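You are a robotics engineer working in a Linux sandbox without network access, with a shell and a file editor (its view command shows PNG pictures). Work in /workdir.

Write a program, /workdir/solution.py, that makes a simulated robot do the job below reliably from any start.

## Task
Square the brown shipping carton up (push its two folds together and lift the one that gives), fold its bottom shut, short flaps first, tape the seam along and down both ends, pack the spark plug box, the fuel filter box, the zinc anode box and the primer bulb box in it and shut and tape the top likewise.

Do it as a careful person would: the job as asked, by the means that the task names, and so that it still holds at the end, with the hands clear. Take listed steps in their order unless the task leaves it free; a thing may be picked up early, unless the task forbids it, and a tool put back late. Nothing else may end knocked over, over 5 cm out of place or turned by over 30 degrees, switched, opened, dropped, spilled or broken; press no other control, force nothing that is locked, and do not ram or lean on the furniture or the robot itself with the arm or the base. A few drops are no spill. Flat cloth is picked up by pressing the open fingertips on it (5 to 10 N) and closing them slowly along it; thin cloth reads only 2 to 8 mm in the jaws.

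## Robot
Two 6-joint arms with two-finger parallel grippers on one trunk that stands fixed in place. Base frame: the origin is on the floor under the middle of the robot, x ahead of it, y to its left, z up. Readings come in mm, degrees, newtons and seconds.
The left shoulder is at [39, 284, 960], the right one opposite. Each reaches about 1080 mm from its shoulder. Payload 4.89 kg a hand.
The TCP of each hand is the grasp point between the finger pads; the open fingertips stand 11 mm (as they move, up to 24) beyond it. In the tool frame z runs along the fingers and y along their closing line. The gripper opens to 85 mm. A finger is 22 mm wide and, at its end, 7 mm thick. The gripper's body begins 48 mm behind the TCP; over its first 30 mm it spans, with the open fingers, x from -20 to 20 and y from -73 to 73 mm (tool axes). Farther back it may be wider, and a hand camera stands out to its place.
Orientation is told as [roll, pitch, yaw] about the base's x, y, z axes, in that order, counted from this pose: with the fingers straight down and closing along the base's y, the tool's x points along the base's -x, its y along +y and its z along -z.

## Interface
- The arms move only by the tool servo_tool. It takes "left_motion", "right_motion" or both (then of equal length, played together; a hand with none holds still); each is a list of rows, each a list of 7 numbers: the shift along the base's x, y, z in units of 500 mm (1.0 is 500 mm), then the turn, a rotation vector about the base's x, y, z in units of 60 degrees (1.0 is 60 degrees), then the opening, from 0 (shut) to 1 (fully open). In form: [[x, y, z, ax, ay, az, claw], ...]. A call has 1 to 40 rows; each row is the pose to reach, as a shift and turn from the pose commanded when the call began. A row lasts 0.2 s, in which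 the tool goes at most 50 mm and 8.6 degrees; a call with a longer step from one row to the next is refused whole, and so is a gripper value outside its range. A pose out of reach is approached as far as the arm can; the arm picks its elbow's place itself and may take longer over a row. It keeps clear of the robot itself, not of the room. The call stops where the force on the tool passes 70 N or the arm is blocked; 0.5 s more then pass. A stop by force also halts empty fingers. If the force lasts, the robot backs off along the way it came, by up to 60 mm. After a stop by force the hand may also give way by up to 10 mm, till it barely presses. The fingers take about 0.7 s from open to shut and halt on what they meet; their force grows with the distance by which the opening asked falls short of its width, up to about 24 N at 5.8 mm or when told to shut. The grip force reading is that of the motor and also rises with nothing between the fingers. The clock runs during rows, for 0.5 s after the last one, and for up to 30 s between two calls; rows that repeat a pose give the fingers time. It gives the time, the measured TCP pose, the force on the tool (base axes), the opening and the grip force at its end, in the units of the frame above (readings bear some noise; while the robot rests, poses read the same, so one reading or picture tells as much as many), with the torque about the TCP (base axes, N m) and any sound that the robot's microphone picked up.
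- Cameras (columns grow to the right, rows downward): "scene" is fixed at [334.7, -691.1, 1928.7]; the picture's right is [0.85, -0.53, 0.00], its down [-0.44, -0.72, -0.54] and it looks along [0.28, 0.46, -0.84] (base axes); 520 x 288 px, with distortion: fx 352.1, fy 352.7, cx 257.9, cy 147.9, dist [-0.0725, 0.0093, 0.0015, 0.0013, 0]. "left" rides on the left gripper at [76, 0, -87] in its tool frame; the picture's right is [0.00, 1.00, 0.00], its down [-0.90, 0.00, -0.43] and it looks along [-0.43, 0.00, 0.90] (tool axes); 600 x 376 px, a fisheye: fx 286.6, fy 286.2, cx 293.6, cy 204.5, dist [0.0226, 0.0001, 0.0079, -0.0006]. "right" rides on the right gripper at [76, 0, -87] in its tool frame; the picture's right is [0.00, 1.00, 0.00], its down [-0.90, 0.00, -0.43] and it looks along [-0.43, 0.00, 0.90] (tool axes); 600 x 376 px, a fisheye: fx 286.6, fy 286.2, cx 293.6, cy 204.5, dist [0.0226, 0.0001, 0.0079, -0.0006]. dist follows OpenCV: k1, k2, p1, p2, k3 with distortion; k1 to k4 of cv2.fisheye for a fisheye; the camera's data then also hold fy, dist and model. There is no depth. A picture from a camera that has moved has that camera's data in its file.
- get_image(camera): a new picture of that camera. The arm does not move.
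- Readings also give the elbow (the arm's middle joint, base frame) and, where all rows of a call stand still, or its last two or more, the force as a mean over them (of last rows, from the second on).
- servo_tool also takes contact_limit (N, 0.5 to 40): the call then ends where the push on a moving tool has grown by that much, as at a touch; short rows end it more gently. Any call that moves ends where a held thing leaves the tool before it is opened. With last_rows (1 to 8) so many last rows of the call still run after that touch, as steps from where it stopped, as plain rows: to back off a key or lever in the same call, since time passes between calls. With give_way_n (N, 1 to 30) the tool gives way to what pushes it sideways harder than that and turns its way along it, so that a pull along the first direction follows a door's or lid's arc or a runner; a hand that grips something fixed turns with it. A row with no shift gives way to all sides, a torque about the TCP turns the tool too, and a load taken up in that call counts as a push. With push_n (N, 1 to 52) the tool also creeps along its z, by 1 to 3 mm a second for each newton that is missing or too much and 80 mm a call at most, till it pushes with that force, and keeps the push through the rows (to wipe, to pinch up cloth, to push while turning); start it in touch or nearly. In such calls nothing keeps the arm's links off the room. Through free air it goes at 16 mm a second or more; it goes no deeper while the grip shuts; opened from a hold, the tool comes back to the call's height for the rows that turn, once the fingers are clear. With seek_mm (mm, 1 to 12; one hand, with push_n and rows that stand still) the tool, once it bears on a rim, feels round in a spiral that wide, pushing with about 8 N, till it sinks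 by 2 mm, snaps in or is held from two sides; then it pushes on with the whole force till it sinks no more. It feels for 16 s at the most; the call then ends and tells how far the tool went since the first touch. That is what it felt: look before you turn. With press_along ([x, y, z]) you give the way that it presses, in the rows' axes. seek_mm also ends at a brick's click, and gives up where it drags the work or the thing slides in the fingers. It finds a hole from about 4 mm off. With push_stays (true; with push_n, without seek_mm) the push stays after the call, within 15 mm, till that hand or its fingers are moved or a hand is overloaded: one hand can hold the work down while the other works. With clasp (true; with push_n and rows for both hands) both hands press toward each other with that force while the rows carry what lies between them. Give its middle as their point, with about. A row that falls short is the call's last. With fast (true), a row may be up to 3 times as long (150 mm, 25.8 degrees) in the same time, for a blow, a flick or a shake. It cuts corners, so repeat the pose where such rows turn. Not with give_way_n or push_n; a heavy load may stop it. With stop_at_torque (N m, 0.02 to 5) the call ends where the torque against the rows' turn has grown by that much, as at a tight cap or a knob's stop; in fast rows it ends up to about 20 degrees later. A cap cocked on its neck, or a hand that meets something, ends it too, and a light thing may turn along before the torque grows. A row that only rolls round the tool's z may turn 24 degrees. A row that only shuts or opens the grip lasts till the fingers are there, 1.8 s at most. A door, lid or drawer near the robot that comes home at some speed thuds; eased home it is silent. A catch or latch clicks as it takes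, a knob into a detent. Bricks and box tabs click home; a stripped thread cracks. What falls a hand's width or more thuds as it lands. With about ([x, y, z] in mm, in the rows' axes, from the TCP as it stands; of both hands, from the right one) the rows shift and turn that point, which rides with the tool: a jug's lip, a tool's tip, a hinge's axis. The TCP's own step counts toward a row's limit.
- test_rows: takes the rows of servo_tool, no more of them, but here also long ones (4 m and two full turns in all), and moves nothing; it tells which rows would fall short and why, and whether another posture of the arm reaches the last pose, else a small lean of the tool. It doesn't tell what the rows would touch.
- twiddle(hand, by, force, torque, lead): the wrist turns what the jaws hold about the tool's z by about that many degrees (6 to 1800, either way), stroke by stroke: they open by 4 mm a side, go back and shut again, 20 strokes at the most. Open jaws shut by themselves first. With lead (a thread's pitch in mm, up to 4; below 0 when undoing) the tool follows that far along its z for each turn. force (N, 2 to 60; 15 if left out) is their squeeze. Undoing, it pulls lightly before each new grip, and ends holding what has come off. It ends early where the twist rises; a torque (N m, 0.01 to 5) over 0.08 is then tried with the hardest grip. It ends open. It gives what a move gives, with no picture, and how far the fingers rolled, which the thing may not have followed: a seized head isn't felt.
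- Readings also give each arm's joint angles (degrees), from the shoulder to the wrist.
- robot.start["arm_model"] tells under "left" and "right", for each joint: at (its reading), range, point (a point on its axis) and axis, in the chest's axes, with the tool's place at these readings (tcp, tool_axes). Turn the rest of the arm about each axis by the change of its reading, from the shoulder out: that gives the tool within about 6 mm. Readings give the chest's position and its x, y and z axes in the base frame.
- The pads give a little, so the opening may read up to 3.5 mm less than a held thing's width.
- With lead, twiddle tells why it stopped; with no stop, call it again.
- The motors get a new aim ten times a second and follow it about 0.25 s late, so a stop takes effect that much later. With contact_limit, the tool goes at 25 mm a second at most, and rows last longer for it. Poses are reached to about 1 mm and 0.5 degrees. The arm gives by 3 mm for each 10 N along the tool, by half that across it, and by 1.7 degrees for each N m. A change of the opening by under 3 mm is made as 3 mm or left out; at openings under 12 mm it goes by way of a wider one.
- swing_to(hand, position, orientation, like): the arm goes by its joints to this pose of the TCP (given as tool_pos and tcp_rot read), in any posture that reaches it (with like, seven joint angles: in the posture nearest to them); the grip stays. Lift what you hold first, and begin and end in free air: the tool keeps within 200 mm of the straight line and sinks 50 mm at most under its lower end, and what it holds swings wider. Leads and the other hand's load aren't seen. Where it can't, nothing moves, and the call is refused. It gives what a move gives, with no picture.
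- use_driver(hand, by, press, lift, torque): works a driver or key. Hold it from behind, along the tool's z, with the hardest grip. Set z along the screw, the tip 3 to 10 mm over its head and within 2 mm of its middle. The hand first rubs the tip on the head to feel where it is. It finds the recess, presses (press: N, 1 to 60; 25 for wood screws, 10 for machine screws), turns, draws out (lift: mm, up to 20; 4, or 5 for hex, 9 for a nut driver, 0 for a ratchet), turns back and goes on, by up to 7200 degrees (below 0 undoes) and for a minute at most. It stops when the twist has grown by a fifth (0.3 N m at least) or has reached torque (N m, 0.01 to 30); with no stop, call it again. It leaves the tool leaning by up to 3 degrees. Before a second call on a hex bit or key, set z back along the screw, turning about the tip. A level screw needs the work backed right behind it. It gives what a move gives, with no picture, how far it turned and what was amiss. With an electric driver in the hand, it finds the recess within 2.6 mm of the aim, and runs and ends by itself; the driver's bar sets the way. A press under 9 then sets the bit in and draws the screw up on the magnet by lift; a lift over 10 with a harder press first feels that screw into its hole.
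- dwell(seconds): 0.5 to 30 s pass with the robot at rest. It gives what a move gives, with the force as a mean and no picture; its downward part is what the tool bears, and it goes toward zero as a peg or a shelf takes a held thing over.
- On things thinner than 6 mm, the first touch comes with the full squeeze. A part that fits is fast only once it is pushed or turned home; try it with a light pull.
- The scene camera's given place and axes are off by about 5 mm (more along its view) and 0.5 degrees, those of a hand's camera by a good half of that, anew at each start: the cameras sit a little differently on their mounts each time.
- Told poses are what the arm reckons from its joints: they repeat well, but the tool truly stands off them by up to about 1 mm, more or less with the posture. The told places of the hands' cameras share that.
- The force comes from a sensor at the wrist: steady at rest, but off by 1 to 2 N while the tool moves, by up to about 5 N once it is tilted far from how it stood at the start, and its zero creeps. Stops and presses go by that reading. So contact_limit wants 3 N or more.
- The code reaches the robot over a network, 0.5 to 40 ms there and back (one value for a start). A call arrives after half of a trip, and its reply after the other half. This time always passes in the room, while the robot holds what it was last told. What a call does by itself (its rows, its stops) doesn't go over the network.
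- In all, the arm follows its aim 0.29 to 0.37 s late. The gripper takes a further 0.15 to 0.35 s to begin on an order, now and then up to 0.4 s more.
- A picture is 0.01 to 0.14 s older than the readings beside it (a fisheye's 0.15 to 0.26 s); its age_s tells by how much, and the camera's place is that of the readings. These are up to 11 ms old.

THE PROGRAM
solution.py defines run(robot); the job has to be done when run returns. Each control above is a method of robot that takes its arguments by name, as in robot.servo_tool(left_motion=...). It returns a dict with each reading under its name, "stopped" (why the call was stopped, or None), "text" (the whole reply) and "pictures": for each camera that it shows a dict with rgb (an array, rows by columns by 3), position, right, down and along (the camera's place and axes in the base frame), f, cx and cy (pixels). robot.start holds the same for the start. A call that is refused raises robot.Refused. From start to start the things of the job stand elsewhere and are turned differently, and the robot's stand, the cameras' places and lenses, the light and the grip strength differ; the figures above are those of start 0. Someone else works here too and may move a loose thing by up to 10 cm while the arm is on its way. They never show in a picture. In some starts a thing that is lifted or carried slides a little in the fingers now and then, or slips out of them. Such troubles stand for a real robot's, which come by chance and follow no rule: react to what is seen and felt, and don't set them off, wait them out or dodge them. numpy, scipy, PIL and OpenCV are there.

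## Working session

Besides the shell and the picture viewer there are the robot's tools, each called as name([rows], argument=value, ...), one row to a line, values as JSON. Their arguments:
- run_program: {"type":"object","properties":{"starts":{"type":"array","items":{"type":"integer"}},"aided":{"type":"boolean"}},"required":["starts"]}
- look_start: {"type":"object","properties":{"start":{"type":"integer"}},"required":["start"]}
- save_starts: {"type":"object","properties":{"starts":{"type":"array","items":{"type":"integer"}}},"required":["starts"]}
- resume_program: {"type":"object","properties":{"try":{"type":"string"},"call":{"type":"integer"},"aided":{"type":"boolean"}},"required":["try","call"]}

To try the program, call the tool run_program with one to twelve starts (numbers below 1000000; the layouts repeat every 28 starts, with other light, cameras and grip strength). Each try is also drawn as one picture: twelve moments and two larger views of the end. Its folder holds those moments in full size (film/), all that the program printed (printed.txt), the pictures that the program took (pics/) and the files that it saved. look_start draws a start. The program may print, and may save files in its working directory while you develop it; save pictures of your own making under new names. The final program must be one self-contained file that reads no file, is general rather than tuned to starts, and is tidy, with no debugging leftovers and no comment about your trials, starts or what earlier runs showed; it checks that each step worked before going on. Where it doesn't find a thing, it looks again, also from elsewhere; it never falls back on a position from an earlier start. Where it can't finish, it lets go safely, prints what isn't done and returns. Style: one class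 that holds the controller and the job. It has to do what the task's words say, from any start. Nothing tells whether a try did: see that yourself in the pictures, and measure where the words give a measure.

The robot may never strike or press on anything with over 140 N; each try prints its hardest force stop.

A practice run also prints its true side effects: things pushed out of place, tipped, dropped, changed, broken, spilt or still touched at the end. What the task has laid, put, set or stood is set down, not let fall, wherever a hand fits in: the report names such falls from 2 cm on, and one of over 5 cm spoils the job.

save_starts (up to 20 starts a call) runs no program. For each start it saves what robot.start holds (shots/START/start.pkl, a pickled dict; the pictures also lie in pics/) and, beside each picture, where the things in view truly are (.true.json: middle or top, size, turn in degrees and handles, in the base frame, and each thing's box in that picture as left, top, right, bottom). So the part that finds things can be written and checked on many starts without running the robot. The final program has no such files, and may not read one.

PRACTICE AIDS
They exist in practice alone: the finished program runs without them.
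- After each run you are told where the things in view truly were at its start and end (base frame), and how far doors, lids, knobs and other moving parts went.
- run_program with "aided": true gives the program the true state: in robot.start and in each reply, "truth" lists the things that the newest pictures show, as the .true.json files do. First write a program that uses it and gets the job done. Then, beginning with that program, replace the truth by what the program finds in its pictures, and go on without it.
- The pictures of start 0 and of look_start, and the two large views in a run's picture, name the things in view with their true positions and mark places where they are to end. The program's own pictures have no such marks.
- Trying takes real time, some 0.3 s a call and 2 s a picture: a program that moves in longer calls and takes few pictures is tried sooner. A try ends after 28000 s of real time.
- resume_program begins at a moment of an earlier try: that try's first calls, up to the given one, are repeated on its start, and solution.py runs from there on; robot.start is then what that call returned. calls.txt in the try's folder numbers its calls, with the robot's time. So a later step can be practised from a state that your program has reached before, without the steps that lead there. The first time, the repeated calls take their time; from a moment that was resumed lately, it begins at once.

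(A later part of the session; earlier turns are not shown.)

```bash
cd /workdir && cat src/c_see.py
```

```text
    # Seeing

    def look(self, hand):
        """A picture from the hand's camera; a new one if anything has moved since the last."""
        if hand not in self.views:
            view = dict(self.note(self.robot.get_image(camera=hand))["pictures"][hand])
            view["position"] = vec(*view["position"])
            self.views[hand] = self.develop(hand, view)
        return self.views[hand]

    def develop(self, hand, view):
        """Adds the hue and chroma of the pixels, the floor serving as a grey card; pale yellow
        with its red burnt out counts as brown. Corrects the camera's place by where the open
        fingers appear."""
        raw = view["rgb"].astype(np.float32)
        if hand not in self.white:
            floor = view["position"] * (0, 1, 0) + plan_grid(np.r_[300:520:8], np.r_[-300:300:8], 0)
            grey = vec(*[np.nanmedian(sample(view, raw[..., c], floor)) for c in range(3)])
            self.white[hand] = grey / FLOOR_COLOUR
        rgb = raw / self.white[hand]
        rgb = cv2.GaussianBlur(np.where(raw > 250, rgb.max(2, keepdims=True), rgb), (0, 0), 0.6)
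        rgb /= np.percentile(rgb.mean(2), 85)
        red, green, blue = np.moveaxis(np.log(rgb + 0.04), 2, 0)
        burnt = (raw[..., 0] > 250) & (green - blue < 0.45)
        red = np.where(burnt, np.maximum(red, green + 0.64 * (green - blue)), red)
        warm, yellow = red - green, (red + green) / 2 - blue
        view["light"] = rgb.max(2)
        view["hue"] = np.degrees(np.arctan2(yellow, warm))
        view["chroma"] = np.hypot(warm, yellow) * np.clip(view["light"] / 0.09 - 1, 0, 1)
        point, axes = self.pose(hand)
        if hand not in self.camera_error:
            dark = np.clip((0.6 - view["light"]) / 0.3, 0, 1)
            fingers, _ = align(view, mirrored(dark, FINGER_EDGES, (1, -1, 1)), (point, axes), 4,
                               0.1, free=(0, 1, 2))
            self.camera_error[hand] = (fingers[0] - point) @ axes
        view["position"] = view["position"] - axes @ self.camera_error[hand]
        return view

    @staticmethod
    def find_table_edge(view):
        xs = np.arange(480.0, 800.0, 2)
        light = sample(view, view["light"], plan_grid(xs, np.arange(-700, 400, 5), TABLE))
        rise = np.nanmean(np.clip(light[6:] - light[:-6], -0.3, 0.3), 1)
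        return xs[3 + np.nanargmax(rise)]

    def patches(self, view, mask, z, size, count=1, skip_gun=True):
        """The spots over the table around which there is most of a mask."""
        spots = plan_grid(np.arange(self.edge - 20, self.edge + 500, 4), np.arange(-880, 540, 4), z)
        cover = np.nan_to_num(sample(view, mask, spots))
        if skip_gun:
            local = (spots - self.gun[0]) @ self.gun[1]
            cover[(np.abs(local[..., 0]) < 175) & (np.abs(local[..., 1]) < 80)] = 0
        cover = ndimage.gaussian_filter(cover, size / 12)
        for _ in range(count):
            best = np.unravel_index(cover.argmax(), cover.shape)
            if cover[best] > 0.08:
                yield spots[best]
            cover[np.linalg.norm(spots - spots[best], axis=2) < 1.5 * size] = 0

    def find_gun(self, view, rests=GUN_RESTS[:1]):
        """Looks for red beside the tape's orange, and fits the gun there in each of the rests."""
        red = tint(view, "red")
        ringed = red * ndimage.maximum_filter(tint(view, "orange"), 25)
        handle = HANDLE + np.linspace(-60, 60, 12)[:, None] * vec(1, 0, 0)
        spots = list(self.patches(view, ringed, TABLE + GUN_HEIGHT + ROLL[2], 60, 3, False))
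        for (angles, height, meeting, arc), spot in itertools.product(rests, spots):
            tilt = Rotation.from_euler("xy", angles, degrees=True).as_matrix()
            places = [(at_height(spot - axes @ meeting, TABLE + height), axes)
                      for axes in turn(UP, np.arange(0, 360, 5)) @ tilt]
            place = max(places, key=lambda p: np.nansum(sample(view, red, p[0] + handle @ p[1].T)))
            place, found = align(view, gun_model(view, tilt[2, 2], arc), place, 10,
                                 free=(0, 1, 5) if arc else (0, 2, 4))
            if found > 0.72:
                return place
        return None

    def find_flat_carton(self, view):
        """Its first axis points to the fold that is nearer to the slots in the upper layer."""
        brown = tint(view, "brown")
        for spot in self.patches(view, brown, TABLE + FLAT[2] / 2, 260):
            (middle, axes), found = align_any_way(view, cuboid(brown, FLAT), spot, 40, 180)
            if found > 0.65:
                depth = []
                for side in (1, -1):
                    strip = plan_grid(side * np.arange(15, 56), np.r_[-115:-65:5, 70:120:5], 5)
                    light = np.nanmedian(sample(view, view["light"], middle + strip @ axes.T), 1)
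                    depth.append(1 - light.min() / np.median(light))
                return middle, axes @ turn(UP, 0 if depth[0] > depth[1] else 180)
        return None

    def find_carton(self, view):
        """The opened carton, in the shape that it should have by now."""
        brown = tint(view, "brown")
        middle, axes = self.carton
        skews = (0.24, 0.12, 0.36) if self.shape == LYING else (0,)
        for spot in itertools.chain([middle], self.patches(view, brown, middle[2], 220)):
            for angle in (0, -25, 25):
                place, found = max((align(view, cuboid(brown, *self.shape, skew),
                                          (spot, turn(UP, angle) @ axes), 30) for skew in skews),
                                   key=lambda fit: fit[1])
                if found > 0.7:
                    return place[0] - self.bias, place[1]
        return None

    def is_taped(self, view, side):
        """Whether a strip unlike the card runs along that half of the seam and down its end."""
        middle, axes = self.find_carton(view) or self.carton
        path = [(u, LID) for u in range(0, 101, 10)] + [(112, LID - z) for z in (15, 25, 35)]
        on_tape, on_card = (-10, -5, 5, 10), (-55, -45, 45, 55)
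        spots = vec(*[[(side * u, v, z) for v in on_tape + on_card] for u, z in path])
        seen = np.stack([sample(view, image, middle + self.bias + spots @ axes.T)
                         for image in (view["chroma"], np.log(view["light"] + 0.04))], -1)
        contrast = np.linalg.norm(np.median(seen[:, :4], 1) - np.median(seen[:, 4:], 1), axis=1)
        return not np.any(contrast < 0.1)

    def end_holding(self, view, name):
        """The end of the open carton, 1 or -1, in which a box shows; 0 if there is none."""
        spots = plan_grid(np.arange(-100, 101, 4), np.arange(-64, 65, 4), 0)
        seen = sample(view, tint(view, BOXES[name][0]), self.carton[0] + spots @ self.carton[1].T)
        found = spots[seen > 0.5]
        return np.sign(found[:, 0].mean()) if len(found) > 30 else 0

    @staticmethod
    def whole_box(view, colour, spot):
        """The colour's mask with the labels of the box at that spot filled in, and its middle."""
        mask = tint(view, colour)
        ring = project(view, circle(spot, 100)[0]).astype(np.int32)
        near = cv2.fillPoly(np.zeros(mask.shape, np.uint8), [ring], 1)
        parts, _ = ndimage.label((mask > 0.4) & (near > 0), np.ones((3, 3)))
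        areas = np.bincount(parts.ravel(), minlength=2)
        areas[0] = 0
        pixels = np.argwhere(areas[parts] > areas.max() / 12)[:, ::-1].astype(np.int32)
        if len(pixels) < 10:
            return mask, spot
        filled = cv2.fillConvexPoly(np.zeros_like(near), cv2.convexHull(pixels), 1)
        mask = np.maximum(mask, cv2.erode(filled, np.ones((3, 3), np.uint8)))
        spots = spot + plan_grid(np.arange(-100, 100, 3), np.arange(-100, 100, 3), 0)
        inside = sample(view, filled.astype(float), spots) > 0.5
        return mask, spots[inside].mean(0) if inside.any() else spot

    def find_box(self, view, name):
        """Place and size of a box, whichever face it lies on; its first axis is the longer."""
        colour, (long, wide, high) = BOXES[name]
        fits = []
        for spot in self.patches(view, tint(view, colour), TABLE + high / 2, 70, 3):
            if np.linalg.norm(spot - self.gun[0]) < 200:
                continue
            mask, spot = self.whole_box(view, colour, spot)
            for size, odds in (((long, wide, high), 0.15), ((long, high, wide), 0),
                               ((wide, high, long), 0)):
                place, found = align_any_way(view, cuboid(mask, size),
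                                             at_height(spot, TABLE + size[2] / 2), 8, 180)
                fits.append((found + odds, place, size))
                if found + odds > 1:
                    return place, size
        found, place, size = max(fits, key=lambda fit: fit[0], default=(0, None, None))
        return (place, size) if found > 0.75 else None

    def search(self, hand, name, finder, near):
        """Looks at a spot and around it from one viewpoint after another, until the finder
        makes out the thing."""
        for offset in ((-170, 0), (-70, 130), (-70, -130), (-270, 0), (0, 0)):
            way = near[:2] + offset - self.foot[hand][:2]
            pose = self.viewpoint(*self.foot[hand][:2] + unit(way) * min(np.linalg.norm(way), 700))
            self.travel(**{hand: pose})
            found = finder(self.look(hand))
            if found is not None:
                return found
        raise RuntimeError(f"the {name} is not to be seen")
```

```bash
cd /workdir && cat src/b_ctrl.py && cat src/e_run.py
```

```text
class Packer:
    """Moves the two arms, reads the hands' cameras and does the job."""

    def __init__(self, robot):
        self.robot = robot
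        self.now = dict(robot.start)
        self.aim = {hand: (*self.pose(hand), 1.0) for hand in HANDS}
        chest, arms = vec(*self.now["chest position"]), self.now["arm_model"]
        self.foot = {hand: chest + arms[hand]["point"][0] for hand in HANDS}
        self.held = {}                  # for each hand, the place of its load in the tool's axes
        self.heard = []                 # sounds of the tape
        self.views, self.white, self.camera_error = {}, {}, {}
        self.edge = None                # the x of the table's near edge
        self.flat = self.flat_spot = None       # where the flat carton is, and where it is squared
        self.carton = self.shape = None         # the opened carton
        self.spots = None               # its work spots, by the heading of its seam
        self.bent = 0                   # how far its far flap has been bent so far
        self.bias = np.zeros(3)         # how far off its true place it appears
        self.boxes = {}                 # place and size of each box on the table
        self.packed = {}                # end of the carton and height of each box in it
        self.lifted = None              # the box that was lifted last
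        self.gun = None
        self.gun_home = None            # set while the gun is away from its place
        self.unloaded = None            # force readings with the gun in free air, for the SLANTS
        self.path_error = None          # how far off the card is from where the roller expects it

    # Moving

    def note(self, reply):
        self.now.update(reply)
        self.heard += re.findall(r"\b(?:rip|snap)\b", reply["text"])
        return reply

    def pose(self, hand):
        turned = Rotation.from_euler("xyz", self.now[hand + "_tcp_rot"], degrees=True)
        return vec(*self.now[hand + "_tool_pos"]), turned.as_matrix() * (-1, 1, -1)

    def force(self, hand):
        return vec(*self.now[hand + "_ft_force"])

    def width(self, hand):
        return self.now[hand + "_grip_width"]

    def distance(self, hand, point):
        return np.linalg.norm((point - self.foot[hand])[:2])

    def wrist(self, hand, pose):
        """The wrist's place from the foot of the arm, and the normal of the arm's plane."""
        wrist = pose[0] - WRIST * pose[1][:, 2] - self.foot[hand]
        aside = np.degrees(np.arcsin(min(WRIST_ASIDE / np.linalg.norm(wrist[:2]), 1)))
        return wrist, level(heading(wrist) + 90 + HANDS[hand] * aside)

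    def wrist_roll(self, hand, pose):
        """The angle of the arm's last joint at a pose; it can't pass half a turn."""
        return heading(self.wrist(hand, pose)[1] @ pose[1][:, 1::-1])

    def out_of_reach(self, hand, pose):
        wrist, normal = self.wrist(hand, pose)
        span = wrist - WRIST_LINK * unit(np.cross(pose[1][:, 2], normal))
        return max(np.linalg.norm(np.cross(span, normal)) - ARM + 12, 0)

    def raised(self, hand, pose, height=CLEAR):
        """The pose at that height or more, drawn toward the arm's foot where it's out of reach."""
        pose = shifted(pose, UP * max(height - pose[0][2], 0))
        outward = level(heading(self.wrist(hand, pose)[0]))
        return shifted(pose, -1.15 * self.out_of_reach(hand, pose) * outward)

    def line(self, hand, start, goal, step):
        """The straight way between two poses, turning to the side that the wrist allows, as a
        function of the share gone, and the number of rows that it needs."""
        swing = Rotation.from_matrix(goal[1] @ start[1].T).as_rotvec(degrees=True)

        def way(share):
            return (start[0] + (goal[0] - start[0]) * share,
                    turn(swing, share) @ start[1] @ turn(UP, spin * share), goal[2])

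        spin, angle = 0, np.linalg.norm(swing)
        if angle > 20:
            shares = np.linspace(0, 1, 13)
            roll = np.unwrap([self.wrist_roll(hand, way(s)) for s in shares], period=360)[-1]
            spin = wrap(roll) - roll
            angle = 12 * max(angle_between(way(s)[1], way(s + 1 / 12)[1]) for s in shares[:-1])
        return way, int(np.ceil(max(np.linalg.norm(goal[0] - start[0]) / step, angle / 8, 0.5)))

    def move(self, step=48, rest=0, limit=None, **ways):
        """Takes the named hands to a pose each, or through lists of poses in step with each
        other. With a limit it ends at a touch, and tells whether there was one."""
        ways = {hand: [self.aim[hand], *(way if isinstance(way, list) else [way])]
                for hand, way in ways.items()}
        rows = []
        for legs in zip(*(zip(way, way[1:]) for way in ways.values())):
            lines = {hand: self.line(hand, *leg, step) for hand, leg in zip(ways, legs)}
            count = max(needed for _, needed in lines.values())
            rows += [{hand: way(k / count) for hand, (way, _) in lines.items()}
                     for k in range(1, count + 1)]
        rows += rows[-1:] * rest
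        for first in range(0, len(rows), 40):
            others = {hand: pose for hand, pose in self.aim.items() if hand not in ways}
            stop = self.send(rows[first:first + 40], limit)
            if not stop:
                continue
            if "as much as was asked" in stop:
                if others and any(self.missed(hand, pose) > 1 for hand, pose in others.items()):
                    self.move(**others)
                return True
            if "left the tool" not in stop or any(hand in stop for hand in self.held):
                raise RuntimeError(stop)
            left = rows[first + int(re.search(r"row (\d+)", stop)[1]) - 1:]
            if others:
                self.move(**others)
            return self.move(step, 0, limit, **{hand: [row[hand] for row in left] for hand in ways})
        return False

    def missed(self, hand, pose):
        return np.linalg.norm(self.pose(hand)[0] - pose[0])

    def send(self, rows, limit):
        """Plays up to 40 rows of poses, and tells why they were stopped."""
        call = {"contact_limit": limit} if limit else {}
        for hand in rows[0]:
            start, axes, _ = self.aim[hand]
            call[hand + "_motion"] = [
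                [*((point - start) / 500).tolist(),
                 *(Rotation.from_matrix(turned @ axes.T).as_rotvec(degrees=True) / 60).tolist(),
                 float(opening)] for point, turned, opening in (row[hand] for row in rows)]
        stop = self.note(self.robot.servo_tool(**call))["stopped"]
        self.aim.update(rows[-1])
        self.views = {}
        short = 0
        for hand, pose in self.aim.items():
            off = max(self.missed(hand, pose) - 0.7 * np.linalg.norm(self.force(hand)),
                      2 * angle_between(self.pose(hand)[1], pose[1])
                      - 5 * np.linalg.norm(self.now[hand + "_moment"]))
            if stop or off > 3:
                self.aim[hand] = (*self.pose(hand), pose[2])
                short = max(short, off)
        if short > 20 and not stop:
            raise RuntimeError("a hand can't get there")
        return stop

    def nudge(self, hand, by, **options):
        return self.move(**{hand: shifted(self.aim[hand], by)}, **options)

    def grip(self, hand, opening):
        self.move(rest=2, **{hand: (*self.aim[hand][:2], opening)})

    def lower(self, depth, *hands, limit=3):
        """Lowers hands slowly until one of them touches something."""
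        return self.move(step=2.5, limit=limit,
                         **{hand: shifted(self.aim[hand], -depth * UP) for hand in hands})

    def press(self, force, free):
        """Brings the downward push of hands to a force; free has their readings out of touch."""
        lowest = {hand: self.pose(hand)[0][2] - 20 for hand in free}
        for _ in range(16):
            lack = {hand: force - (self.force(hand) - zero)[2] for hand, zero in free.items()}
            if max(np.abs(list(lack.values()))) < 2.5:
                return
            if any(self.pose(hand)[0][2] < z for hand, z in lowest.items()):
                break
            self.move(rest=1, **{hand: shifted(self.aim[hand], -0.4 * lack[hand] * UP)
                                 for hand in free})
        raise RuntimeError("there is nothing firm under the fingers")

    def travel(self, **goals):
        """Takes hands to their poses by way of a height at which nothing stands."""
        ways = {hand: [self.raised(hand, self.aim[hand]), self.raised(hand, goal), goal]
                for hand, goal in goals.items() if not self.is_at(hand, goal)}
        self.move(rest=1, **ways)

    def is_at(self, hand, pose):
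        return (self.missed(hand, pose) < 10 and angle_between(self.pose(hand)[1], pose[1]) < 3
                and self.aim[hand][2] == pose[2])

    def holding(self, hand, place):
        """The pose that brings the hand's load to a place."""
        axes = place[1] @ self.held[hand][1].T
        return place[0] - axes @ self.held[hand][0], axes, 0

    def reaching(self, hand, point):
        """The axes of a hand that leans toward its arm as far as it must to get to a point."""
        slope = np.clip((self.distance(hand, point) - REACH + 20) / WRIST, 0.1, 0.62)
        home = heading(self.foot[hand] - point)
        return tool(leaning(level(home), np.degrees(np.arcsin(slope))),
                    level(home - 90 * HANDS[hand]))

    @staticmethod
    def viewpoint(x, y):
        """The pose with the camera high above that spot, looking down and ahead."""
        axes = tool(leaning(level(180), 8), level(180))
        return vec(x, y, 1260) - axes @ CAMERA, axes, 1

    def parked(self, hand):
        return self.viewpoint(540, 400 * HANDS[hand])


def run(robot):
    Packer(robot).work()
```

```bash
cd /workdir && sed -n 1,370p src/d_job.py
```

```text
    # Making room

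    def survey(self):
        self.travel(left=self.viewpoint(610, 130), right=self.viewpoint(610, -420))
        self.edge = self.find_table_edge(self.look("left"))
        self.gun = self.search("right", "tape gun", self.find_gun, vec(780, -420))
        self.flat = self.search("right", "flat carton", self.find_flat_carton, vec(780, -420))
        self.choose_spots()

    def choose_spots(self):
        """Where to square, pack and tape the carton: on the table, beside the tape gun and
        within reach of the hands."""
        beside_gun = (self.gun[0] + GUN_OUTLINE @ self.gun[1].T)[:, 1].max()
        self.flat_spot = (vec(max(735, self.edge + 115), max(beside_gun + 271, -200),
                              TABLE + FLAT[2] / 2), turn(UP, 90))
        x, y = np.clip(self.edge + 84, 725, 805), max(beside_gun + 225, -150)
        reached = self.foot["left"][1] + 38 - np.sqrt(895 ** 2 - (x - self.foot["left"][0]) ** 2)
        self.spots = {SQUARE: vec(x, max(y, reached), TABLE), ASKEW: vec(x, max(y, -115), TABLE)}

    def in_the_way(self, patch):
        """Whether a patch of the table is needed for the carton and the hands that work it."""
        zones = [footprint((spot, turn(UP, azimuth)), vec(407, 337 if azimuth == SQUARE else 200))
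                 for azimuth, spot in self.spots.items()]
        if self.carton is None:
            zones += [footprint(between(self.flat, self.flat_spot, share), vec(*FLAT) + 30)
                      for share in np.linspace(0, 1, 6)]
            zones += [footprint(self.flat_spot, vec(370, 190), vec(185, 35)),
                      footprint(self.flat_spot, vec(280, 280), vec(140, 0))]
        return any(overlap(patch, zone) > 0 for zone in zones)

    def other_boxes(self, name):
        return [footprint(place, vec(*size)) for other, (place, size) in self.boxes.items()
                if other != name]

    def free_spot(self, name):
        """The nearest place on the bare table where a box is out of the way and easy to take."""
        (middle, _), size = self.boxes[name]
        spots = plan_grid(np.arange(self.edge + 55, 930, 15), np.arange(60, 455, 15), middle[2])
        places = [(spot, turn(UP, angle)) for spot in spots.reshape(-1, 3) for angle in (0, 90)
                  if self.distance("left", spot) < REACH - 20]
        for gap in (40, 25):
            for place in sorted(places, key=lambda p: np.linalg.norm(p[0] - middle)):
                room = footprint(place, vec(*size) + 2 * gap)
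                if not (self.in_the_way(footprint(place, vec(*size) + 20))
                        or any(overlap(room, other) for other in self.other_boxes(name))):
                    return place
        raise RuntimeError(f"there is no room for the {name}")

    def find_boxes(self):
        for name in BOXES:
            if name not in self.packed:
                self.boxes[name] = self.search("left", name, lambda v, n=name: self.find_box(v, n),
                                               vec(780, 130))

    def clear_table(self):
        """Moves the boxes that are in the carton's way, or that couldn't be taken later."""
        for _ in range(14):
            self.find_boxes()
            misplaced = [name for name, (place, size) in self.boxes.items()
                         if self.in_the_way(footprint(place, vec(*size))) or not self.grasp(name)]
            if not misplaced:
                return
            name = min(misplaced, key=lambda n: self.distance("left", self.boxes[n][0][0])
                       + (0 if self.grasp(n) else 500))
            if self.pick_box(name):
                self.put_box(name, self.free_spot(name))
        raise RuntimeError("the boxes stay in the way")

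    def drag(self, start, goal, contacts, force):
        """Presses shut fingers on a thing, at spots given in its own axes, and slides it."""
        ways = {}
        for hand, contact in contacts.items():
            tips = [outside(between(start, goal, share), (contact, np.eye(3)))[0]
                    for share in np.linspace(0, 1, 7)]
            axes = self.reaching(hand, max(tips, key=lambda tip, h=hand: self.distance(h, tip)))
            ways[hand] = [by_tip(tip + 7 * np.hypot(*axes[:2, 2]) * UP, axes, 0) for tip in tips]
        self.travel(**{hand: shifted(way[0], 60 * UP) for hand, way in ways.items()})
        free = {hand: self.force(hand) for hand in ways}
        if self.move(limit=4, **{hand: shifted(way[0], 4 * UP) for hand, way in ways.items()}):
            raise RuntimeError("something is under the fingers")
        self.press(force, free)
        self.move(step=10, **{hand: [shifted(pose, self.aim[hand][0] - way[0][0]) for pose in way]
                              for hand, way in ways.items()})
        self.move(**{hand: shifted(self.aim[hand], 60 * UP) for hand in ways})

    # Boxes

    def grasp(self, name):
        """A pose that takes a box across its width with room for the fingers, if there is one."""
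        (middle, axes), size = self.boxes[name]
        poses = []
        for ahead, side in itertools.product((12, 0), (1, -1)):
            tip = at_height(middle + side * ahead * axes[:, 0], TABLE + max(7, size[2] - 26))
            pose = by_tip(tip, tool(-UP, side * axes[:, 0]), size[1] / 85)
            fingers = footprint(pose, vec(28, size[1] + 44))
            if (self.distance("left", tip) < REACH + 15 and abs(self.wrist_roll("left", pose)) < 165
                    and not any(overlap(fingers, other) for other in self.other_boxes(name))):
                poses.append((*pose[:2], (size[1] + 16) / 85))
        return poses[0] if poses else None

    def pick_box(self, name):
        """Lifts a box. Where it can't be taken, draws it toward free room and returns False."""
        for _ in range(4):
            place, size = self.boxes[name]
            pose = self.grasp(name)
            if not pose:
                way = self.free_spot(name)[0] - place[0]
                goal = place[0] + unit(way) * min(np.linalg.norm(way), 160), place[1]
                self.drag(place, goal, {"left": size[2] / 2 * UP}, 5)
                return False
            over = (at_height(pose[0], TABLE + 140), *pose[1:])
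            if self.missed("left", over) < 15 and angle_between(over[1], self.aim["left"][1]) < 15:
                break
            self.travel(left=over)
            seen = self.find_box(self.look("left"), name)
            if seen is None:
                return False
            self.boxes[name] = seen
        else:
            return False
        self.move(left=(at_height(pose[0], TABLE + size[2] + 45), *pose[1:]))
        if self.move(left=pose, step=4, limit=4):
            self.nudge("left", 4 * UP)
            if self.aim["left"][0][2] - 20 > TABLE + size[2] - 8:
                self.nudge("left", 60 * UP)
                return False
        self.grip("left", 0)
        if abs(self.width("left") - size[1] + 1) > 5:
            self.grip("left", pose[2])
            self.nudge("left", 60 * UP)
            return False
        middle = within(self.pose("left"), place)[0] * (1, 0, 1)
        self.held["left"], self.lifted = (middle, np.diag([1, -1, -1])), name
        self.nudge("left", 62 * UP, step=20)
        return True

    def put_box(self, name, place):
        ways = [self.holding("left", (place[0], turn(UP, angle) @ place[1])) for angle in (0, 180)]
        pose = min(ways, key=lambda way: abs(self.wrist_roll("left", way)))
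        self.move(left=[shifted(pose, 62 * UP), shifted(pose, 20 * UP)], step=30)
        self.set_down("left", 30, (self.boxes[name][1][1] + 16) / 85)
        self.nudge("left", 60 * UP)

    def set_down(self, hand, depth, opening):
        if not self.lower(depth, hand):
            raise RuntimeError("there is nothing to set the load on")
        del self.held[hand]
        self.grip(hand, opening)

    def pack(self, name):
        """Puts a box into the carton, unless it has slipped out of the hand and fallen in."""
        self.locate_carton()
        side = self.end_holding(self.look("right"), name) if self.lifted == name else 0
        if not side:
            side = (1, -1, -1, 1)[len(self.packed)]
            self.travel(right=self.parked("right"))
            for _ in range(6):
                if self.pick_box(name):
                    break
                self.find_boxes()
            else:
                raise RuntimeError(f"the {name} can't be taken")
            self.stack_box(name, side)
        self.packed[name] = side, self.boxes.pop(name)[1][2]

    def stack_box(self, name, side):
        """Sets the box in one end of the carton, the hand's camera toward the middle."""
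        size = self.boxes[name][1]
        below = 7 + sum(high for at, high in self.packed.values() if at == side)
        place = outside(self.carton, (vec(50 * side, 0, below + size[2] / 2 - LID),
                                      turn(UP, 90 + 90 * side)))
        pose = self.holding("left", place)
        above = at_height(pose[0], 885), *pose[1:]
        entry = at_height(above[0] + self.carton[1][:, 0] * 45 * (side < 0), 970), *pose[1:]
        self.move(left=[self.raised("left", self.aim["left"], 970), entry], rest=1)
        if self.move(left=[above, shifted(pose, 12 * UP)], limit=4):
            if below + size[2] + self.missed("left", pose) > 2 * LID - 7:
                raise RuntimeError(f"the {name} meets something on its way in")
            self.nudge("left", 4 * UP)
        opening = (size[1] + 9) / 85
        self.set_down("left", below + 17, opening)
        self.move(left=[(*above[:2], opening), (*entry[:2], opening)], step=30)
        self.move(left=shifted(self.aim["left"], vec(-60, 80, CLEAR - 970)))

    # Squaring and carrying the carton

    def lay_ready(self):
        """Slides the flat carton to its spot."""
        for _ in range(8):
            self.travel(left=self.parked("left"))
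            self.flat = self.search("right", "flat carton", self.find_flat_carton, self.flat[0])
            angle = angle_between(self.flat[1], self.flat_spot[1])
            if np.linalg.norm(self.flat[0] - self.flat_spot[0]) < 15 and angle < 5:
                return
            goal = between(self.flat, self.flat_spot, min(1, 50 / max(angle, 1)))

            def awkward(contact, places=(self.flat, goal)):
                arms = [axes @ contact for _, axes in places]
                farthest = max(self.distance(hand, place[0] + side * arm)
                               for hand, side in HANDS.items() for place, arm in zip(places, arms))
                apart = min(*(arm[1] for arm in arms), 110)
                return 3 * max(farthest - REACH - 90, 0) - apart - np.hypot(*contact[:2])

            rim = [vec(u, v, 0) for u in range(-160, 161, 40) for v in range(-100, 101, 25)]
            contact = min(rim, key=awkward)
            self.drag(self.flat, goal, {hand: side * contact + 7 * UP
                                        for hand, side in HANDS.items()}, 8)
            self.flat = goal
        raise RuntimeError("the flat carton doesn't slide to its spot")

    def square_up(self):
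        """Pushes the two folds together and lifts the right one. Then presses the carton well
        past square, as its creases keep only a part of any bend."""
        self.lay_ready()
        table = dict.fromkeys(HANDS, 0.0)

        def finger(hand, u, z, lean, inset, opening):
            axes = tool(leaning(vec(HANDS[hand], 0, 0), lean), vec(0, 1, 0))
            tip = vec(u, 0, z + table[hand] - FLAT[2] / 2) + inset * axes[:, 1]
            return by_tip(*outside(self.flat, (tip, axes)), opening)

        def left(u, z=0, lean=12):
            """The shut fingers' inner edge is at u, and their lowest one z over the table."""
            return finger("left", u, z + 14 * sin(lean), lean, 7, 0)

        def right(u, z, lean=25):
            """The outer finger's inner edge is at u and z; the other one hovers over the card."""
            return finger("right", u, z, lean, 12, 0.28)

        def pressed(angle):
            return right(-40 - 150 * cos(angle), 150 * sin(angle), 8)

        self.travel(left=left(200, 60), right=right(-200, 60))
        self.move(left=left(200, 22), right=right(-200, 25))
        for hand, pose in (("left", left(200)), ("right", right(-200, 3))):
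            touched = self.lower(27, hand)
            table[hand] = self.pose(hand)[0][2] - pose[0][2]
            if not touched or abs(table[hand]) > 3:
                raise RuntimeError("the table beside the folds is not free")
        self.move(left=left(200), right=right(-200, 9.5))
        self.move(left=left(181), right=right(-181, 9.5), step=3, rest=1)
        if (self.force("left") - self.force("right")) @ self.flat[1][:, 0] < 5:
            raise RuntimeError("the folds are not between the fingers")
        self.move(right=right(-180, 34.5), step=4, rest=1)
        self.move(left=left(177), right=right(-176, 34.5), step=1, rest=3)
        angles = (20, 30, 45, 60, 75, 85)
        self.move(left=[left(183, 1, min(1.15 * angle, 50)) for angle in angles],
                  right=[right(-35 - 145 * cos(a), 3.5 + 145 * sin(a)) for a in angles], step=8)
        self.move(right=[pressed(87), pressed(90)], rest=1)
        self.nudge("left", self.flat[1] @ (110, 0, 110))
        self.move(right=[pressed(angle) for angle in range(92, 135, 3)], rest=2)
        self.move(right=[pressed(angle) for angle in range(128, 79, -4)])
        self.nudge("right", self.flat[1] @ (-15, 0, 40), step=8)
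        self.shape, self.carton = LYING, outside(self.flat, (vec(50, 0, 73.5), np.eye(3)))
        try:
            self.locate_carton()
        except RuntimeError:
            self.carton = None
            raise

    def locate_carton(self):
        self.travel(left=self.parked("left"),
                    right=self.viewpoint(*self.carton[0][:2] + (-170, 0)))
        self.carton = self.search("right", "carton", self.find_carton, self.carton[0])

    @staticmethod
    def clasp(key):
        """Both hands' poses at the end walls, for the carton's middle and heading, the lean of
        the hands toward the robot and their gap from the walls."""
        middle, (azimuth, lean, gap) = key[:3], key[3:]
        along, ahead = level(azimuth), leaning(level(azimuth + 90), lean)
        poses = {}
        for hand, side in HANDS.items():
            axes = tool(ahead * sin(50) - side * along * cos(50), side * along)
            poses[hand] = middle + side * (112.5 + gap) * along + axes @ (11, 0, -19), axes, 0.65
        return poses

    def sweep(self, *keys, **options):
        steps = []
        for one, other in zip(keys, keys[1:]):
            count = max(int(np.ceil(np.max(np.abs(other - one) / (20, 20, 20, 5, 6, 6)))), 1)
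            steps += [self.clasp(key) for key in np.linspace(one, other, count + 1)[1:]]
        return self.move(**{hand: [step[hand] for step in steps] for hand in HANDS}, **options)

    def carry(self, azimuth, shape):
        """Takes the carton between both hands to the work spot; where it is to get another
        shape, rolls it over forward by a quarter turn on the way."""
        def key(place, its_shape, lean):
            return vec(*place[0] + 0.7 * place[1] @ its_shape[1], heading(place[1][:, 0]), lean, -4)

        def off(at):
            return at + vec(*100 * level(at[3] + 90) + 140 * UP, 0, 0, gap)

        self.locate_carton()
        rolls = shape != self.shape
        middle = self.spots[azimuth] + (shape[0][2] / 2 - shape[1][2]) * UP
        gap = 48 if self.shape == LYING else 30
        start = key(self.carton, self.shape, 55 if rolls else 27)
        goal = key((middle, turn(UP, azimuth)), shape, -35 if rolls else 27)
        up, apart = np.eye(6)[2], gap * np.eye(6)[5]
        self.travel(**self.clasp(off(start)))
        if self.move(limit=6, **self.clasp(start + apart)):
            raise RuntimeError("the hands don't get down beside the carton")
        free = self.force("left") - self.force("right")
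        self.sweep(start + apart, start, rest=2)
        if (self.force("left") - self.force("right") - free) @ level(start[3]) < 12:
            raise RuntimeError("the carton is not between the hands")
        height = 900 if rolls else start[2] + 12
        self.sweep(start, start + (height - start[2]) * up, goal + (height - goal[2]) * up,
                   goal + 10 * up)
        self.shape, self.carton = shape, (middle, turn(UP, azimuth))
        self.lower(22, *HANDS)
        goal[2] += self.pose("left")[0][2] - self.clasp(goal)["left"][0][2]
        self.sweep(goal, goal + apart, off(goal))
        self.locate_carton()
        if rolls and np.linalg.norm(self.carton[0] - middle) < 12:
            self.bias += self.carton[0] - middle
            self.carton = middle, self.carton[1]

    # Folding

    def at_carton(self, axes, opening, u, v, z):
        """The pose with the fingertips at a spot, all in the carton's axes, z over the hinges."""
        return by_tip(*outside(self.carton, (vec(u, v, z + HINGE), axes)), opening)

    def left_fingers(self, *spot, opening=0.5):
        along = vec(1, 0, 0)
        return self.at_carton(tool(leaning(along, 35), along), opening, *spot)

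    def right_fingers(self, *spot):
        return self.at_carton(tool(-UP, vec(0, 1, 0)), 1, *spot)

    def on_far_flap(self, angle):
        inward, z = on_flap(angle, 48, 3.5)
        return self.right_fingers(-20, inward - 86, z)

    def on_near_flap(self, angle):
        inward, z = on_flap(angle, np.interp(angle, (30, 80), (61, 48)), 3.5)
        return self.left_fingers(60, 50.4 - inward, z + 6.3, opening=0.58)

    def fold_short_flaps(self):
        """Pushes both in at once, and leaves the open right hand lying across their ends."""
        left, right = self.left_fingers, self.right_fingers
        self.travel(left=left(135, 0, 110), right=right(-82.5, 0, 110))
        if self.move(left=left(135, 0, 45), right=right(-82.5, 0, 45), limit=5):
            raise RuntimeError("the fingers don't get down beside the short flaps")
        angles = range(-5, 95, 6)
        self.move(left=[left(110 - d, 0, z - 3.5)
                        for d, z in (on_flap(a, 44, 10.5) for a in angles)],
                  right=[right(d - 67.5, 0, z - 3.5)
                         for d, z in (on_flap(min(a, 88), 46, 3.5) for a in angles)])
        self.move(right=right(0, 0, 3), step=8)
        self.move(right=right(0, 0, -8), step=4, rest=1)

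    def fold_far_flap(self):
        """Bends it over the short flaps with pinched fingers, as a push would shift the carton,
        and hands it over to the right hand. Let go, it keeps about half of its bend."""
        along, across, _ = np.eye(3)

        def pinch(angle, opening=0, back=0, sink=0):
            flap = -leaning(across, angle)
            axes = tool(-flap * cos(48) - along * sin(48), along)
            point = vec(90, -75, HINGE - sink) + 58 * flap - axes @ (0, 0, back)
            return (*outside(self.carton, (point - 1.7 * np.cross(flap, along), axes)), opening)

        start = self.bent / 2
        self.move(left=[self.left_fingers(90, 0, 110), pinch(start, 0.5, 75)])
        self.move(left=pinch(start, 0.5), step=20)
        self.grip("left", 0)
```

```bash
cd /workdir && sed -n 371,720p src/d_job.py; cat t36.py; cat mk.py
```

```text
        if not 1.5 < self.width("left") < 7:
            raise RuntimeError("the long flap is not between the fingers")
        self.shape, self.bent = FOLDED.get(self.shape, self.shape), 60
        self.move(left=[pinch(max(a, start), sink=3) for a in (0, 0, 4, 8, 12, *range(15, 46, 5))])
        self.move(right=self.right_fingers(0, 5, 75))
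        self.move(left=[pinch(a, sink=2) for a in (50, 55, 60)])
        self.move(right=shifted(self.on_far_flap(60), 45 * UP))
        self.move(right=[self.on_far_flap(60), self.on_far_flap(67)], step=15)
        self.grip("left", 0.3)
        self.move(left=pinch(60, 0.3, 70), step=24, rest=2)

    def fold_shut(self):
        """Folds the short flaps, then the long ones, and leaves the left hand holding both.
        Flaps that were folded before have stayed half shut and only need pressing down."""
        self.locate_carton()
        if self.has_shifted((self.spots[ASKEW], turn(UP, ASKEW))):
            self.carry(ASKEW, self.shape)
        self.travel(right=self.right_fingers(-82.5, 0, 110))
        free = self.force("right")
        if self.shape in FOLDED:
            self.bent = 0
            self.fold_short_flaps()
        else:
            self.travel(left=self.left_fingers(160, 0, 110))
        if self.bent < 90:
            self.fold_far_flap()
            if np.linalg.norm(self.force("right") - free) < 2.5:
                raise RuntimeError("the far flap is not under the fingers")
        else:
            self.move(right=[shifted(self.on_far_flap(20), 65 * UP),
                             *[self.on_far_flap(a) for a in range(20, 66, 5)]], rest=2)
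        self.bent = 90
        self.move(right=[self.on_far_flap(a) for a in range(70, 91, 5)], rest=1)
        self.press(17, {"right": free})
        self.move(left=[self.left_fingers(160, 0, 80, opening=0.58),
                        shifted(self.on_near_flap(-10), 85 * self.carton[1][:, 0])])
        free = self.force("left")
        self.move(left=[self.on_near_flap(a) for a in range(-10, 86, 5)])
        self.move(left=self.left_fingers(60, 2, 5, opening=0.58), step=3, rest=1)
        self.move(right=self.right_fingers(-20, -38, 40))
        self.press(13, {"left": free})
        seen = self.search("right", "carton", self.find_carton, self.carton[0] - (0, 100, 0))
        if self.has_shifted(seen):
            raise RuntimeError("the carton hasn't stayed where it was folded")
        self.carton = seen

    def has_shifted(self, place):
        return (np.linalg.norm((self.carton[0] - place[0])[:2]) > 20
                or angle_between(self.carton[1], place[1]) > 6)

    # The tape gun

    @staticmethod
    def gun_grasp(place, opening, spot=GUN_GRIP, lean=45, side=1):
        """A pose at the handle. At the usual spot and lean, the palm keeps the gun from tipping."""
        ahead = level(heading(place[1][:, 0]))
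        return (at_height(place[0] + place[1] @ spot, TABLE + GUN_HEIGHT),
                tool(leaning(-ahead, lean), side * ahead), opening)

    def gun_swing(self):
        """Poses that swing the gun from the way it lies round toward the carton. It turns about
        its middle, low over the front of the table and short of what stands at the back."""
        pivot = vec(min(self.edge + 180, 850), -520, 950)
        azimuths = np.linspace(max(heading(self.gun[1][:, 0]), 0), ASKEW + 100, 8)
        return [(pivot - 60 * level(a), tool(-UP, level(a)), 0) for a in azimuths]

    def take_handle(self, pose, width=HANDLE_SIZE[1]):
        if self.move(right=pose, limit=6):
            raise RuntimeError("the fingers don't get beside the gun's handle")
        self.grip("right", 0)
        if abs(self.width("right") - width) > 4:
            raise RuntimeError("the gun's handle is not between the fingers")

    def takeable(self, place):
        """The gun's place; where the wrist can't roll that far, the place into which the
        closing fingers will turn it."""
        excess = wrap(self.wrist_roll("right", self.gun_grasp(place, 0)) - 168)
        swivel = turn(UP, excess if 0 < excess < 24 else 0)
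        return outside(place, (GUN_GRIP - swivel @ GUN_GRIP, swivel))

    def pick_gun(self):
        """Takes the gun after a close look, and swings it round toward the carton."""
        for _ in range(4):
            over = shifted(self.gun_grasp(self.takeable(self.gun), 0.6), 130 * UP)
            if self.missed("right", over) < 15:
                break
            self.travel(right=over)
            self.gun = (self.find_gun(self.look("right"))
                        or self.search("right", "tape gun", self.find_gun, self.gun[0]))
        self.gun = self.takeable(self.gun)
        pose = self.gun_grasp(self.gun, 0.6)
        self.move(right=shifted(pose, 50 * UP))
        self.take_handle(pose)
        self.held["right"], self.gun_home = within(pose, self.gun), self.gun
        self.nudge("right", 50 * UP, step=15)
        self.move(right=self.gun_swing())

    def check_gun(self):
        """Follows how the gun has turned between the pads, if the left camera sees its roller."""
        view, pose = self.look("left"), self.pose("right")
        held_at = outside(outside(pose, self.held["right"]), (GUN_GRIP, np.eye(3)))
        held_at, found = align(view, roller_model(view), held_at, 25, free=(4,))
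        if found < 0.3:
            return False
        self.held["right"] = within(pose, outside(held_at, (-GUN_GRIP, np.eye(3))))
        return True

    def put_gun_back(self):
        roller = outside(outside(self.aim["right"], self.held["right"]), (ROLLER, np.eye(3)))[0]
        swing = self.gun_swing()[::-1]
        self.move(right=[shifted(self.aim["right"], UP * max(950 - roller[2], 0)),
                         self.raised("right", swing[0], 1090), swing[0]])
        self.move(right=swing[1:])
        self.move(right=shifted(self.holding("right", self.gun), 55 * UP), step=30)
        self.set_down("right", 75, 0.6)
        self.nudge("right", 130 * UP)
        self.gun_home = None

    def slide_gun(self, goal, width):
        """Takes the gun by its handle, which is that wide as it lies, and slides it to a place."""
        def strain(poses):
            return max(self.out_of_reach("right", shifted(pose, 70 * UP))
                       + max(abs(self.wrist_roll("right", pose)) - 160, 0) for pose in poses)

        places = [between(self.gun, goal, share) for share in np.linspace(0, 1, 19)]
        way = min(([self.gun_grasp(place, 0, HANDLE, side * lean, side) for place in places]
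                   for lean in (0, 30) for side in (-1, 1)), key=strain)
        opened = (*way[0][:2], 0.75)
        self.travel(right=self.raised("right", opened, TABLE + 100))
        self.take_handle(opened, width)
        self.move(right=way, step=15)
        self.grip("right", 0.75)
        self.nudge("right", 70 * UP)

    def roll_gun_over(self):
        """Lifts the end of the handle until the gun, pivoting between the pads, is in line with
        the hand, and rolls it over on its head."""
        def at_end(opening, lean, side, lift=0):
            pose = self.gun_grasp(self.gun, opening, HANDLE - (50, 0, 0), lean, side)
            return shifted(pose, lift * UP)

        self.travel(right=at_end(0.75, 40, 1, 70))
        self.take_handle(at_end(0.75, 40, 1))
        self.move(right=[at_end(0, 65, 1, 118), at_end(0, 65, -1, 118), at_end(0, 40, -1, 10)],
                  step=12)
        self.grip("right", 0.75)
        self.nudge("right", 70 * UP)

    def tip_gun(self):
        """Leans a gun that stands on its edge toward its plate, until it sinks onto it."""
        point, axes, _ = pose = self.gun_grasp(self.gun, 0.75, HANDLE, 0, -1)
        self.travel(right=shifted(pose, 70 * UP))
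        self.take_handle(pose, HANDLE_SIZE[2])
        foot = at_height(point - 22 * self.gun[1][:, 2], TABLE)
        self.move(right=[(foot + lean @ (point - foot), lean @ axes, 0)
                         for lean in turn(axes[:, 0], np.arange(5, 56, 5))])
        self.grip("right", 0.75)
        self.nudge("right", -70 * self.aim["right"][1][:, 2])

    def recover_gun(self):
        """Brings a gun that has slipped out of the hand back to its place, however it lies."""
        for _ in range(10):
            for _ in range(2):
                self.gun = self.search("right", "tape gun",
                                       lambda view: self.find_gun(view, GUN_RESTS), self.gun[0])
            middle, axes = self.gun
            on_plate, on_edge = axes[2, 2] > 0.5, abs(axes[2, 2]) < 0.5
            goal = self.gun_home if on_plate else (
                vec(self.edge + 200, -540, middle[2]),
                turn(UP, (-10 if on_edge else -30) - heading(axes[:, 0])) @ axes)
            there = np.linalg.norm(middle - goal[0]) < 20 and angle_between(axes, goal[1]) < 6
            if there and on_plate:
                self.gun_home = None
                return
            if there and on_edge:
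                self.tip_gun()
            elif there:
                self.roll_gun_over()
            elif self.distance("right", middle + axes @ HANDLE) > REACH + 10:
                top = ROLL * (1, 1, 0) + axes[2] * (0, 52, ROLL[2])
                self.drag(self.gun, (middle - (120, 0, 0), axes), {"right": top}, 20)
            else:
                self.slide_gun(goal, axes[2] ** 2 @ (0, HANDLE_SIZE[2], HANDLE_SIZE[1]))
        raise RuntimeError("the tape gun doesn't get back to its place")

    # Taping

    def gun_at(self, u, z, slant):
        """The pose with the gun's roller over the seam, z above the lid, the gun slanting back."""
        along = vec(1, 0, 0)
        axes = tool(vec(0, 1, 0), leaning(-along, slant))
        middle = vec(u, 0, z + LID) - axes @ ROLLER
        return self.holding("right", outside(self.carton, (middle, axes)))

    def hold_aside(self):
        """Moves the left hand off the seam and holds the carton down beside it."""
        pose = self.at_carton(tool(leaning(level(-42), 40), vec(0, -1, 0)), 0, 35, -58, 15)
        lifted = shifted(self.aim["left"], 25 * UP)
        self.move(left=[lifted, shifted(lifted, self.carton[1] @ (30, -50, 30)),
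                        shifted(pose, 40 * UP), pose], rest=1)
        free = self.force("left")
        self.nudge("left", -9 * UP, step=4, rest=1)
        self.press(14, {"left": free})

    def roll(self, *spots):
        """Runs the roller through spots (u, z, facing, slant), where facing is the angle of the
        card's normal from upright. The hand aims as far into the card as it will give."""
        poses = []
        for u, z, facing, slant in spots:
            normal = vec(sin(facing), cos(facing))
            lever = (turn(UP, slant) @ (196, 32, 0))[:2]
            give = (0.3 * np.eye(2) + 4.7e-5 * np.outer(lever, lever)) @ normal
            poses.append(self.gun_at(*vec(u, z) + self.path_error - ROLLING_FORCE * give, slant))
        self.move(right=poses, rest=2)
        return normal, give @ normal

    def roll_on(self, *spots):
        """Rolls, and then corrects the path until the roller bears on the card as it should.
        A force against its way means that it has caught on an edge."""
        for _ in range(14):
            normal, give = self.roll(*spots)
            zero = [np.interp(spots[-1][3], SLANTS, part) for part in np.transpose(self.unloaded)]
            force = ((self.force("right") - zero) @ self.carton[1])[::2]
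            excess, caught = force @ normal - ROLLING_FORCE, force @ (-normal[1], normal[0]) > 5
            self.path_error += normal * (6 if caught else 0.8 * give * np.clip(excess, -4, 8))
            if -1 < excess < 2 and not caught:
                return
            spots = spots[-1:]
        raise RuntimeError("the roller doesn't bear on the carton")

    def round_corner(self, side, facings, slant, beyond):
        """Goes round a corner and on to a spot beyond it with some room, so that the roller
        can't catch on the edge."""
        self.path_error += 10 * vec(sin(facings[-1]), cos(facings[-1]))
        spots = [(side * 108.5 + 17 * sin(a), 17 * cos(a) - 5, a, slant) for a in facings]
        self.roll_on(*spots, (*beyond, facings[-1], slant))

    def tape(self):
        """Rolls the tape up the right end, along the seam and down the left end, and cuts it.
        The roller stays on the upper half of the walls, off the tape of the other seam."""
        last, first = SLANTS[0], SLANTS[-1]
        aloft = self.aim["right"][0] + 50 * UP
        self.unloaded, self.path_error = [], np.zeros(2)
        for slant in SLANTS:
            self.move(right=(aloft, *self.gun_at(0, 0, slant)[1:]), rest=3)
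            self.unloaded.append(self.force("right"))
        self.move(right=[shifted(self.gun_at(-160, 0, first), self.carton[1] @ (0, 100, 0)),
                         self.gun_at(-145, 15, first)], rest=2)
        if not self.check_gun():
            raise RuntimeError("the gun is not as it should be in the hand")
        self.move(right=self.gun_at(-145, -45, first))
        self.roll_on(*[(u, -45, -90, first) for u in (-145, -140, -135, -130, -125.5)])
        self.roll_on(*[(-125.5, z, -90, first) for z in range(-40, -11, 4)])
        self.round_corner(-1, range(-90, 1, 15), first, (-98, 12))
        self.heard = []
        for spots in (range(-95, -64, 5), range(-60, -29, 5), range(-25, 11, 5)):
            self.check_gun()
            self.roll_on(*[(u, 12, 0, first * (10 - u) / 105) for u in spots])
        if "rip" not in self.heard:
            raise RuntimeError("no tape comes off the roll")
        self.hold_aside()
        for spots in (range(15, 41, 5), range(45, 71, 5), range(75, 101, 5)):
            self.roll_on(*[(u, 12, 0, last * (u - 10) / 90) for u in spots])
        self.round_corner(1, range(0, 91, 15), last, (125.5, -22))
        self.roll_on(*[(125.5, z, 90, last) for z in range(-26, -51, -4)])
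        self.heard = []
        for slant in range(-55, -29, 5):
            self.roll((125.5, -50, 90, slant))
            if "snap" in self.heard:
                break
        self.move(right=self.gun_at(145, -52, slant), step=5)
        self.move(right=[self.gun_at(150, 40, -40), self.gun_at(0, 80, 0)], step=20)

    def is_sealed(self):
        """Looks at the tape from both ends of the carton."""
        poses = {}
        for hand, side in HANDS.items():
            outward = side * self.carton[1][:, 0]
            axes = tool(leaning(level(180), 10), outward)
            poses[hand] = self.carton[0] + 220 * outward + 260 * UP - axes @ CAMERA, axes, 1
        self.travel(**poses)
        return all(self.is_taped(self.look(hand), side) for hand, side in HANDS.items())

    def seal(self):
        if self.gun_home:
            self.recover_gun()
        if self.shape not in FOLDED and self.is_sealed():
            return
        self.fold_shut()
        self.pick_gun()
        self.tape()
        self.put_gun_back()
        if not self.is_sealed():
            raise RuntimeError("the tape doesn't run all the way")

    # The job

    def let_go(self, hand):
        """Sets down what the hand holds, and takes it out of the way."""
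        if hand not in self.held:
            self.grip(hand, max(self.aim[hand][2], 0.2))
        self.nudge(hand, -25 * self.aim[hand][1][:, 2], step=10, rest=3)
        if self.width(hand) < 10:
            self.held.pop(hand, None)
        if hand in self.held and hand == "right":
            self.put_gun_back()
        elif hand in self.held:
            place = self.free_spot(self.lifted)
            self.travel(left=shifted(self.holding(hand, place), 140 * UP))
            self.put_box(self.lifted, place)
        self.travel(**{hand: self.parked(hand)})

    def steps(self):
        return [("find the things", self.survey),
                ("make room for the carton", self.clear_table),
                ("square the carton up", self.square_up),
                ("stand the carton bottom up", lambda: self.carry(SQUARE, STANDING)),
                ("turn the carton for taping", lambda: self.carry(ASKEW, STANDING)),
                ("shut and tape the bottom", self.seal),
                ("turn the carton back", lambda: self.carry(SQUARE, BOTTOM_UP)),
                ("lay the carton on its side", lambda: self.carry(SQUARE, ON_ITS_SIDE)),
                ("stand the carton upright", lambda: self.carry(SQUARE, UPRIGHT)),
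                *[(f"pack the {name}", lambda name=name: self.pack(name)) for name in BOXES],
                ("turn the packed carton", lambda: self.carry(ASKEW, UPRIGHT)),
                ("shut and tape the top", self.seal),
                ("clear the hands", lambda: self.travel(**{h: self.parked(h) for h in HANDS}))]

    @staticmethod
    def attempt(name, step):
        try:
            step()
        except Exception as trouble:
            print(f"Trouble while trying to {name}: {trouble}")
            return False
        return True

    def work(self):
        """Takes the steps in order. After trouble it frees the hands and begins the step anew."""
        steps = self.steps()
        for done, (name, step) in enumerate(steps):
            for _ in range(4):
                if self.attempt(name, step):
                    break
                for hand in ("right", "left"):
                    self.attempt(f"free the {hand} hand", lambda h=hand: self.let_go(h))
            else:
                print("Not done:", ", ".join(name for name, _ in steps[done:]))
                return
        print("The carton is packed and taped.")
from t35 import *
ims=[]
for d in sorted(glob.glob('runs/058*/')+glob.glob('runs/051*/')):
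    L=open(d+'log.txt').read().split('\n'); o=[]
    for i,l in enumerate(L):
        if ' PIC ' in l and L[i+1].startswith('   flat'):
            n=int(l.split()[0]); r=[]
            for G in (0,190):
                s,v=prep(d[5:-1],n,G); b=tint(v,'brown')
                if s.gun is None: s.gun=s.find_gun(v) or print('gun lost',d,G) or prep(d[5:-1],n,0)[0].find_gun(prep(d[5:-1],n,0)[1])
                sp=next(s.patches(v,b,745,260)); p,f=align_any_way(v,cuboid(b,FLAT),sp,40,180); r.append('%.2f'%f)
                if f<0.66: ims.append(draw(v,cuboid(b,FLAT),p,2,b)[:400,300:900])
            o.append('/'.join(r))
    print(d[5:-1],*o)
ims+=[ims[0]*0]*6
cv2.imwrite('o.png',np.vstack([np.hstack(ims[i:i+3]) for i in (0,3)]))
#!/usr/bin/env python3
"""mk.py [final] | [last=N] [from=RUN:STEP] [plain=1]"""
import sys,glob,base64,pickle
a=dict(x.split('=') if '=' in x else (x,1) for x in sys.argv[1:])
src=''.join(open(f).read() for f in sorted(glob.glob('/workdir/src/*.py')))
if 'final' not in a:
    st=''
    if 'from' in a:
        r,k=a['from'].split(':'); f=glob.glob(f'/workdir/runs/{r}*/state{int(k):02d}.pkl')[0]; b=open(f,'rb').read(); st=base64.b64encode(b).decode(); print(f,'resume at call',pickle.loads(b)[1])
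    src+=open('/workdir/dev_tail.py').read()+f"\nLAST={a.get('last','None')}\nPLAIN={a.get('plain',0)}\nSTATE='{st}'\n"
compile(src,'s','exec'); open('/workdir/solution.py','w').write(src)
```

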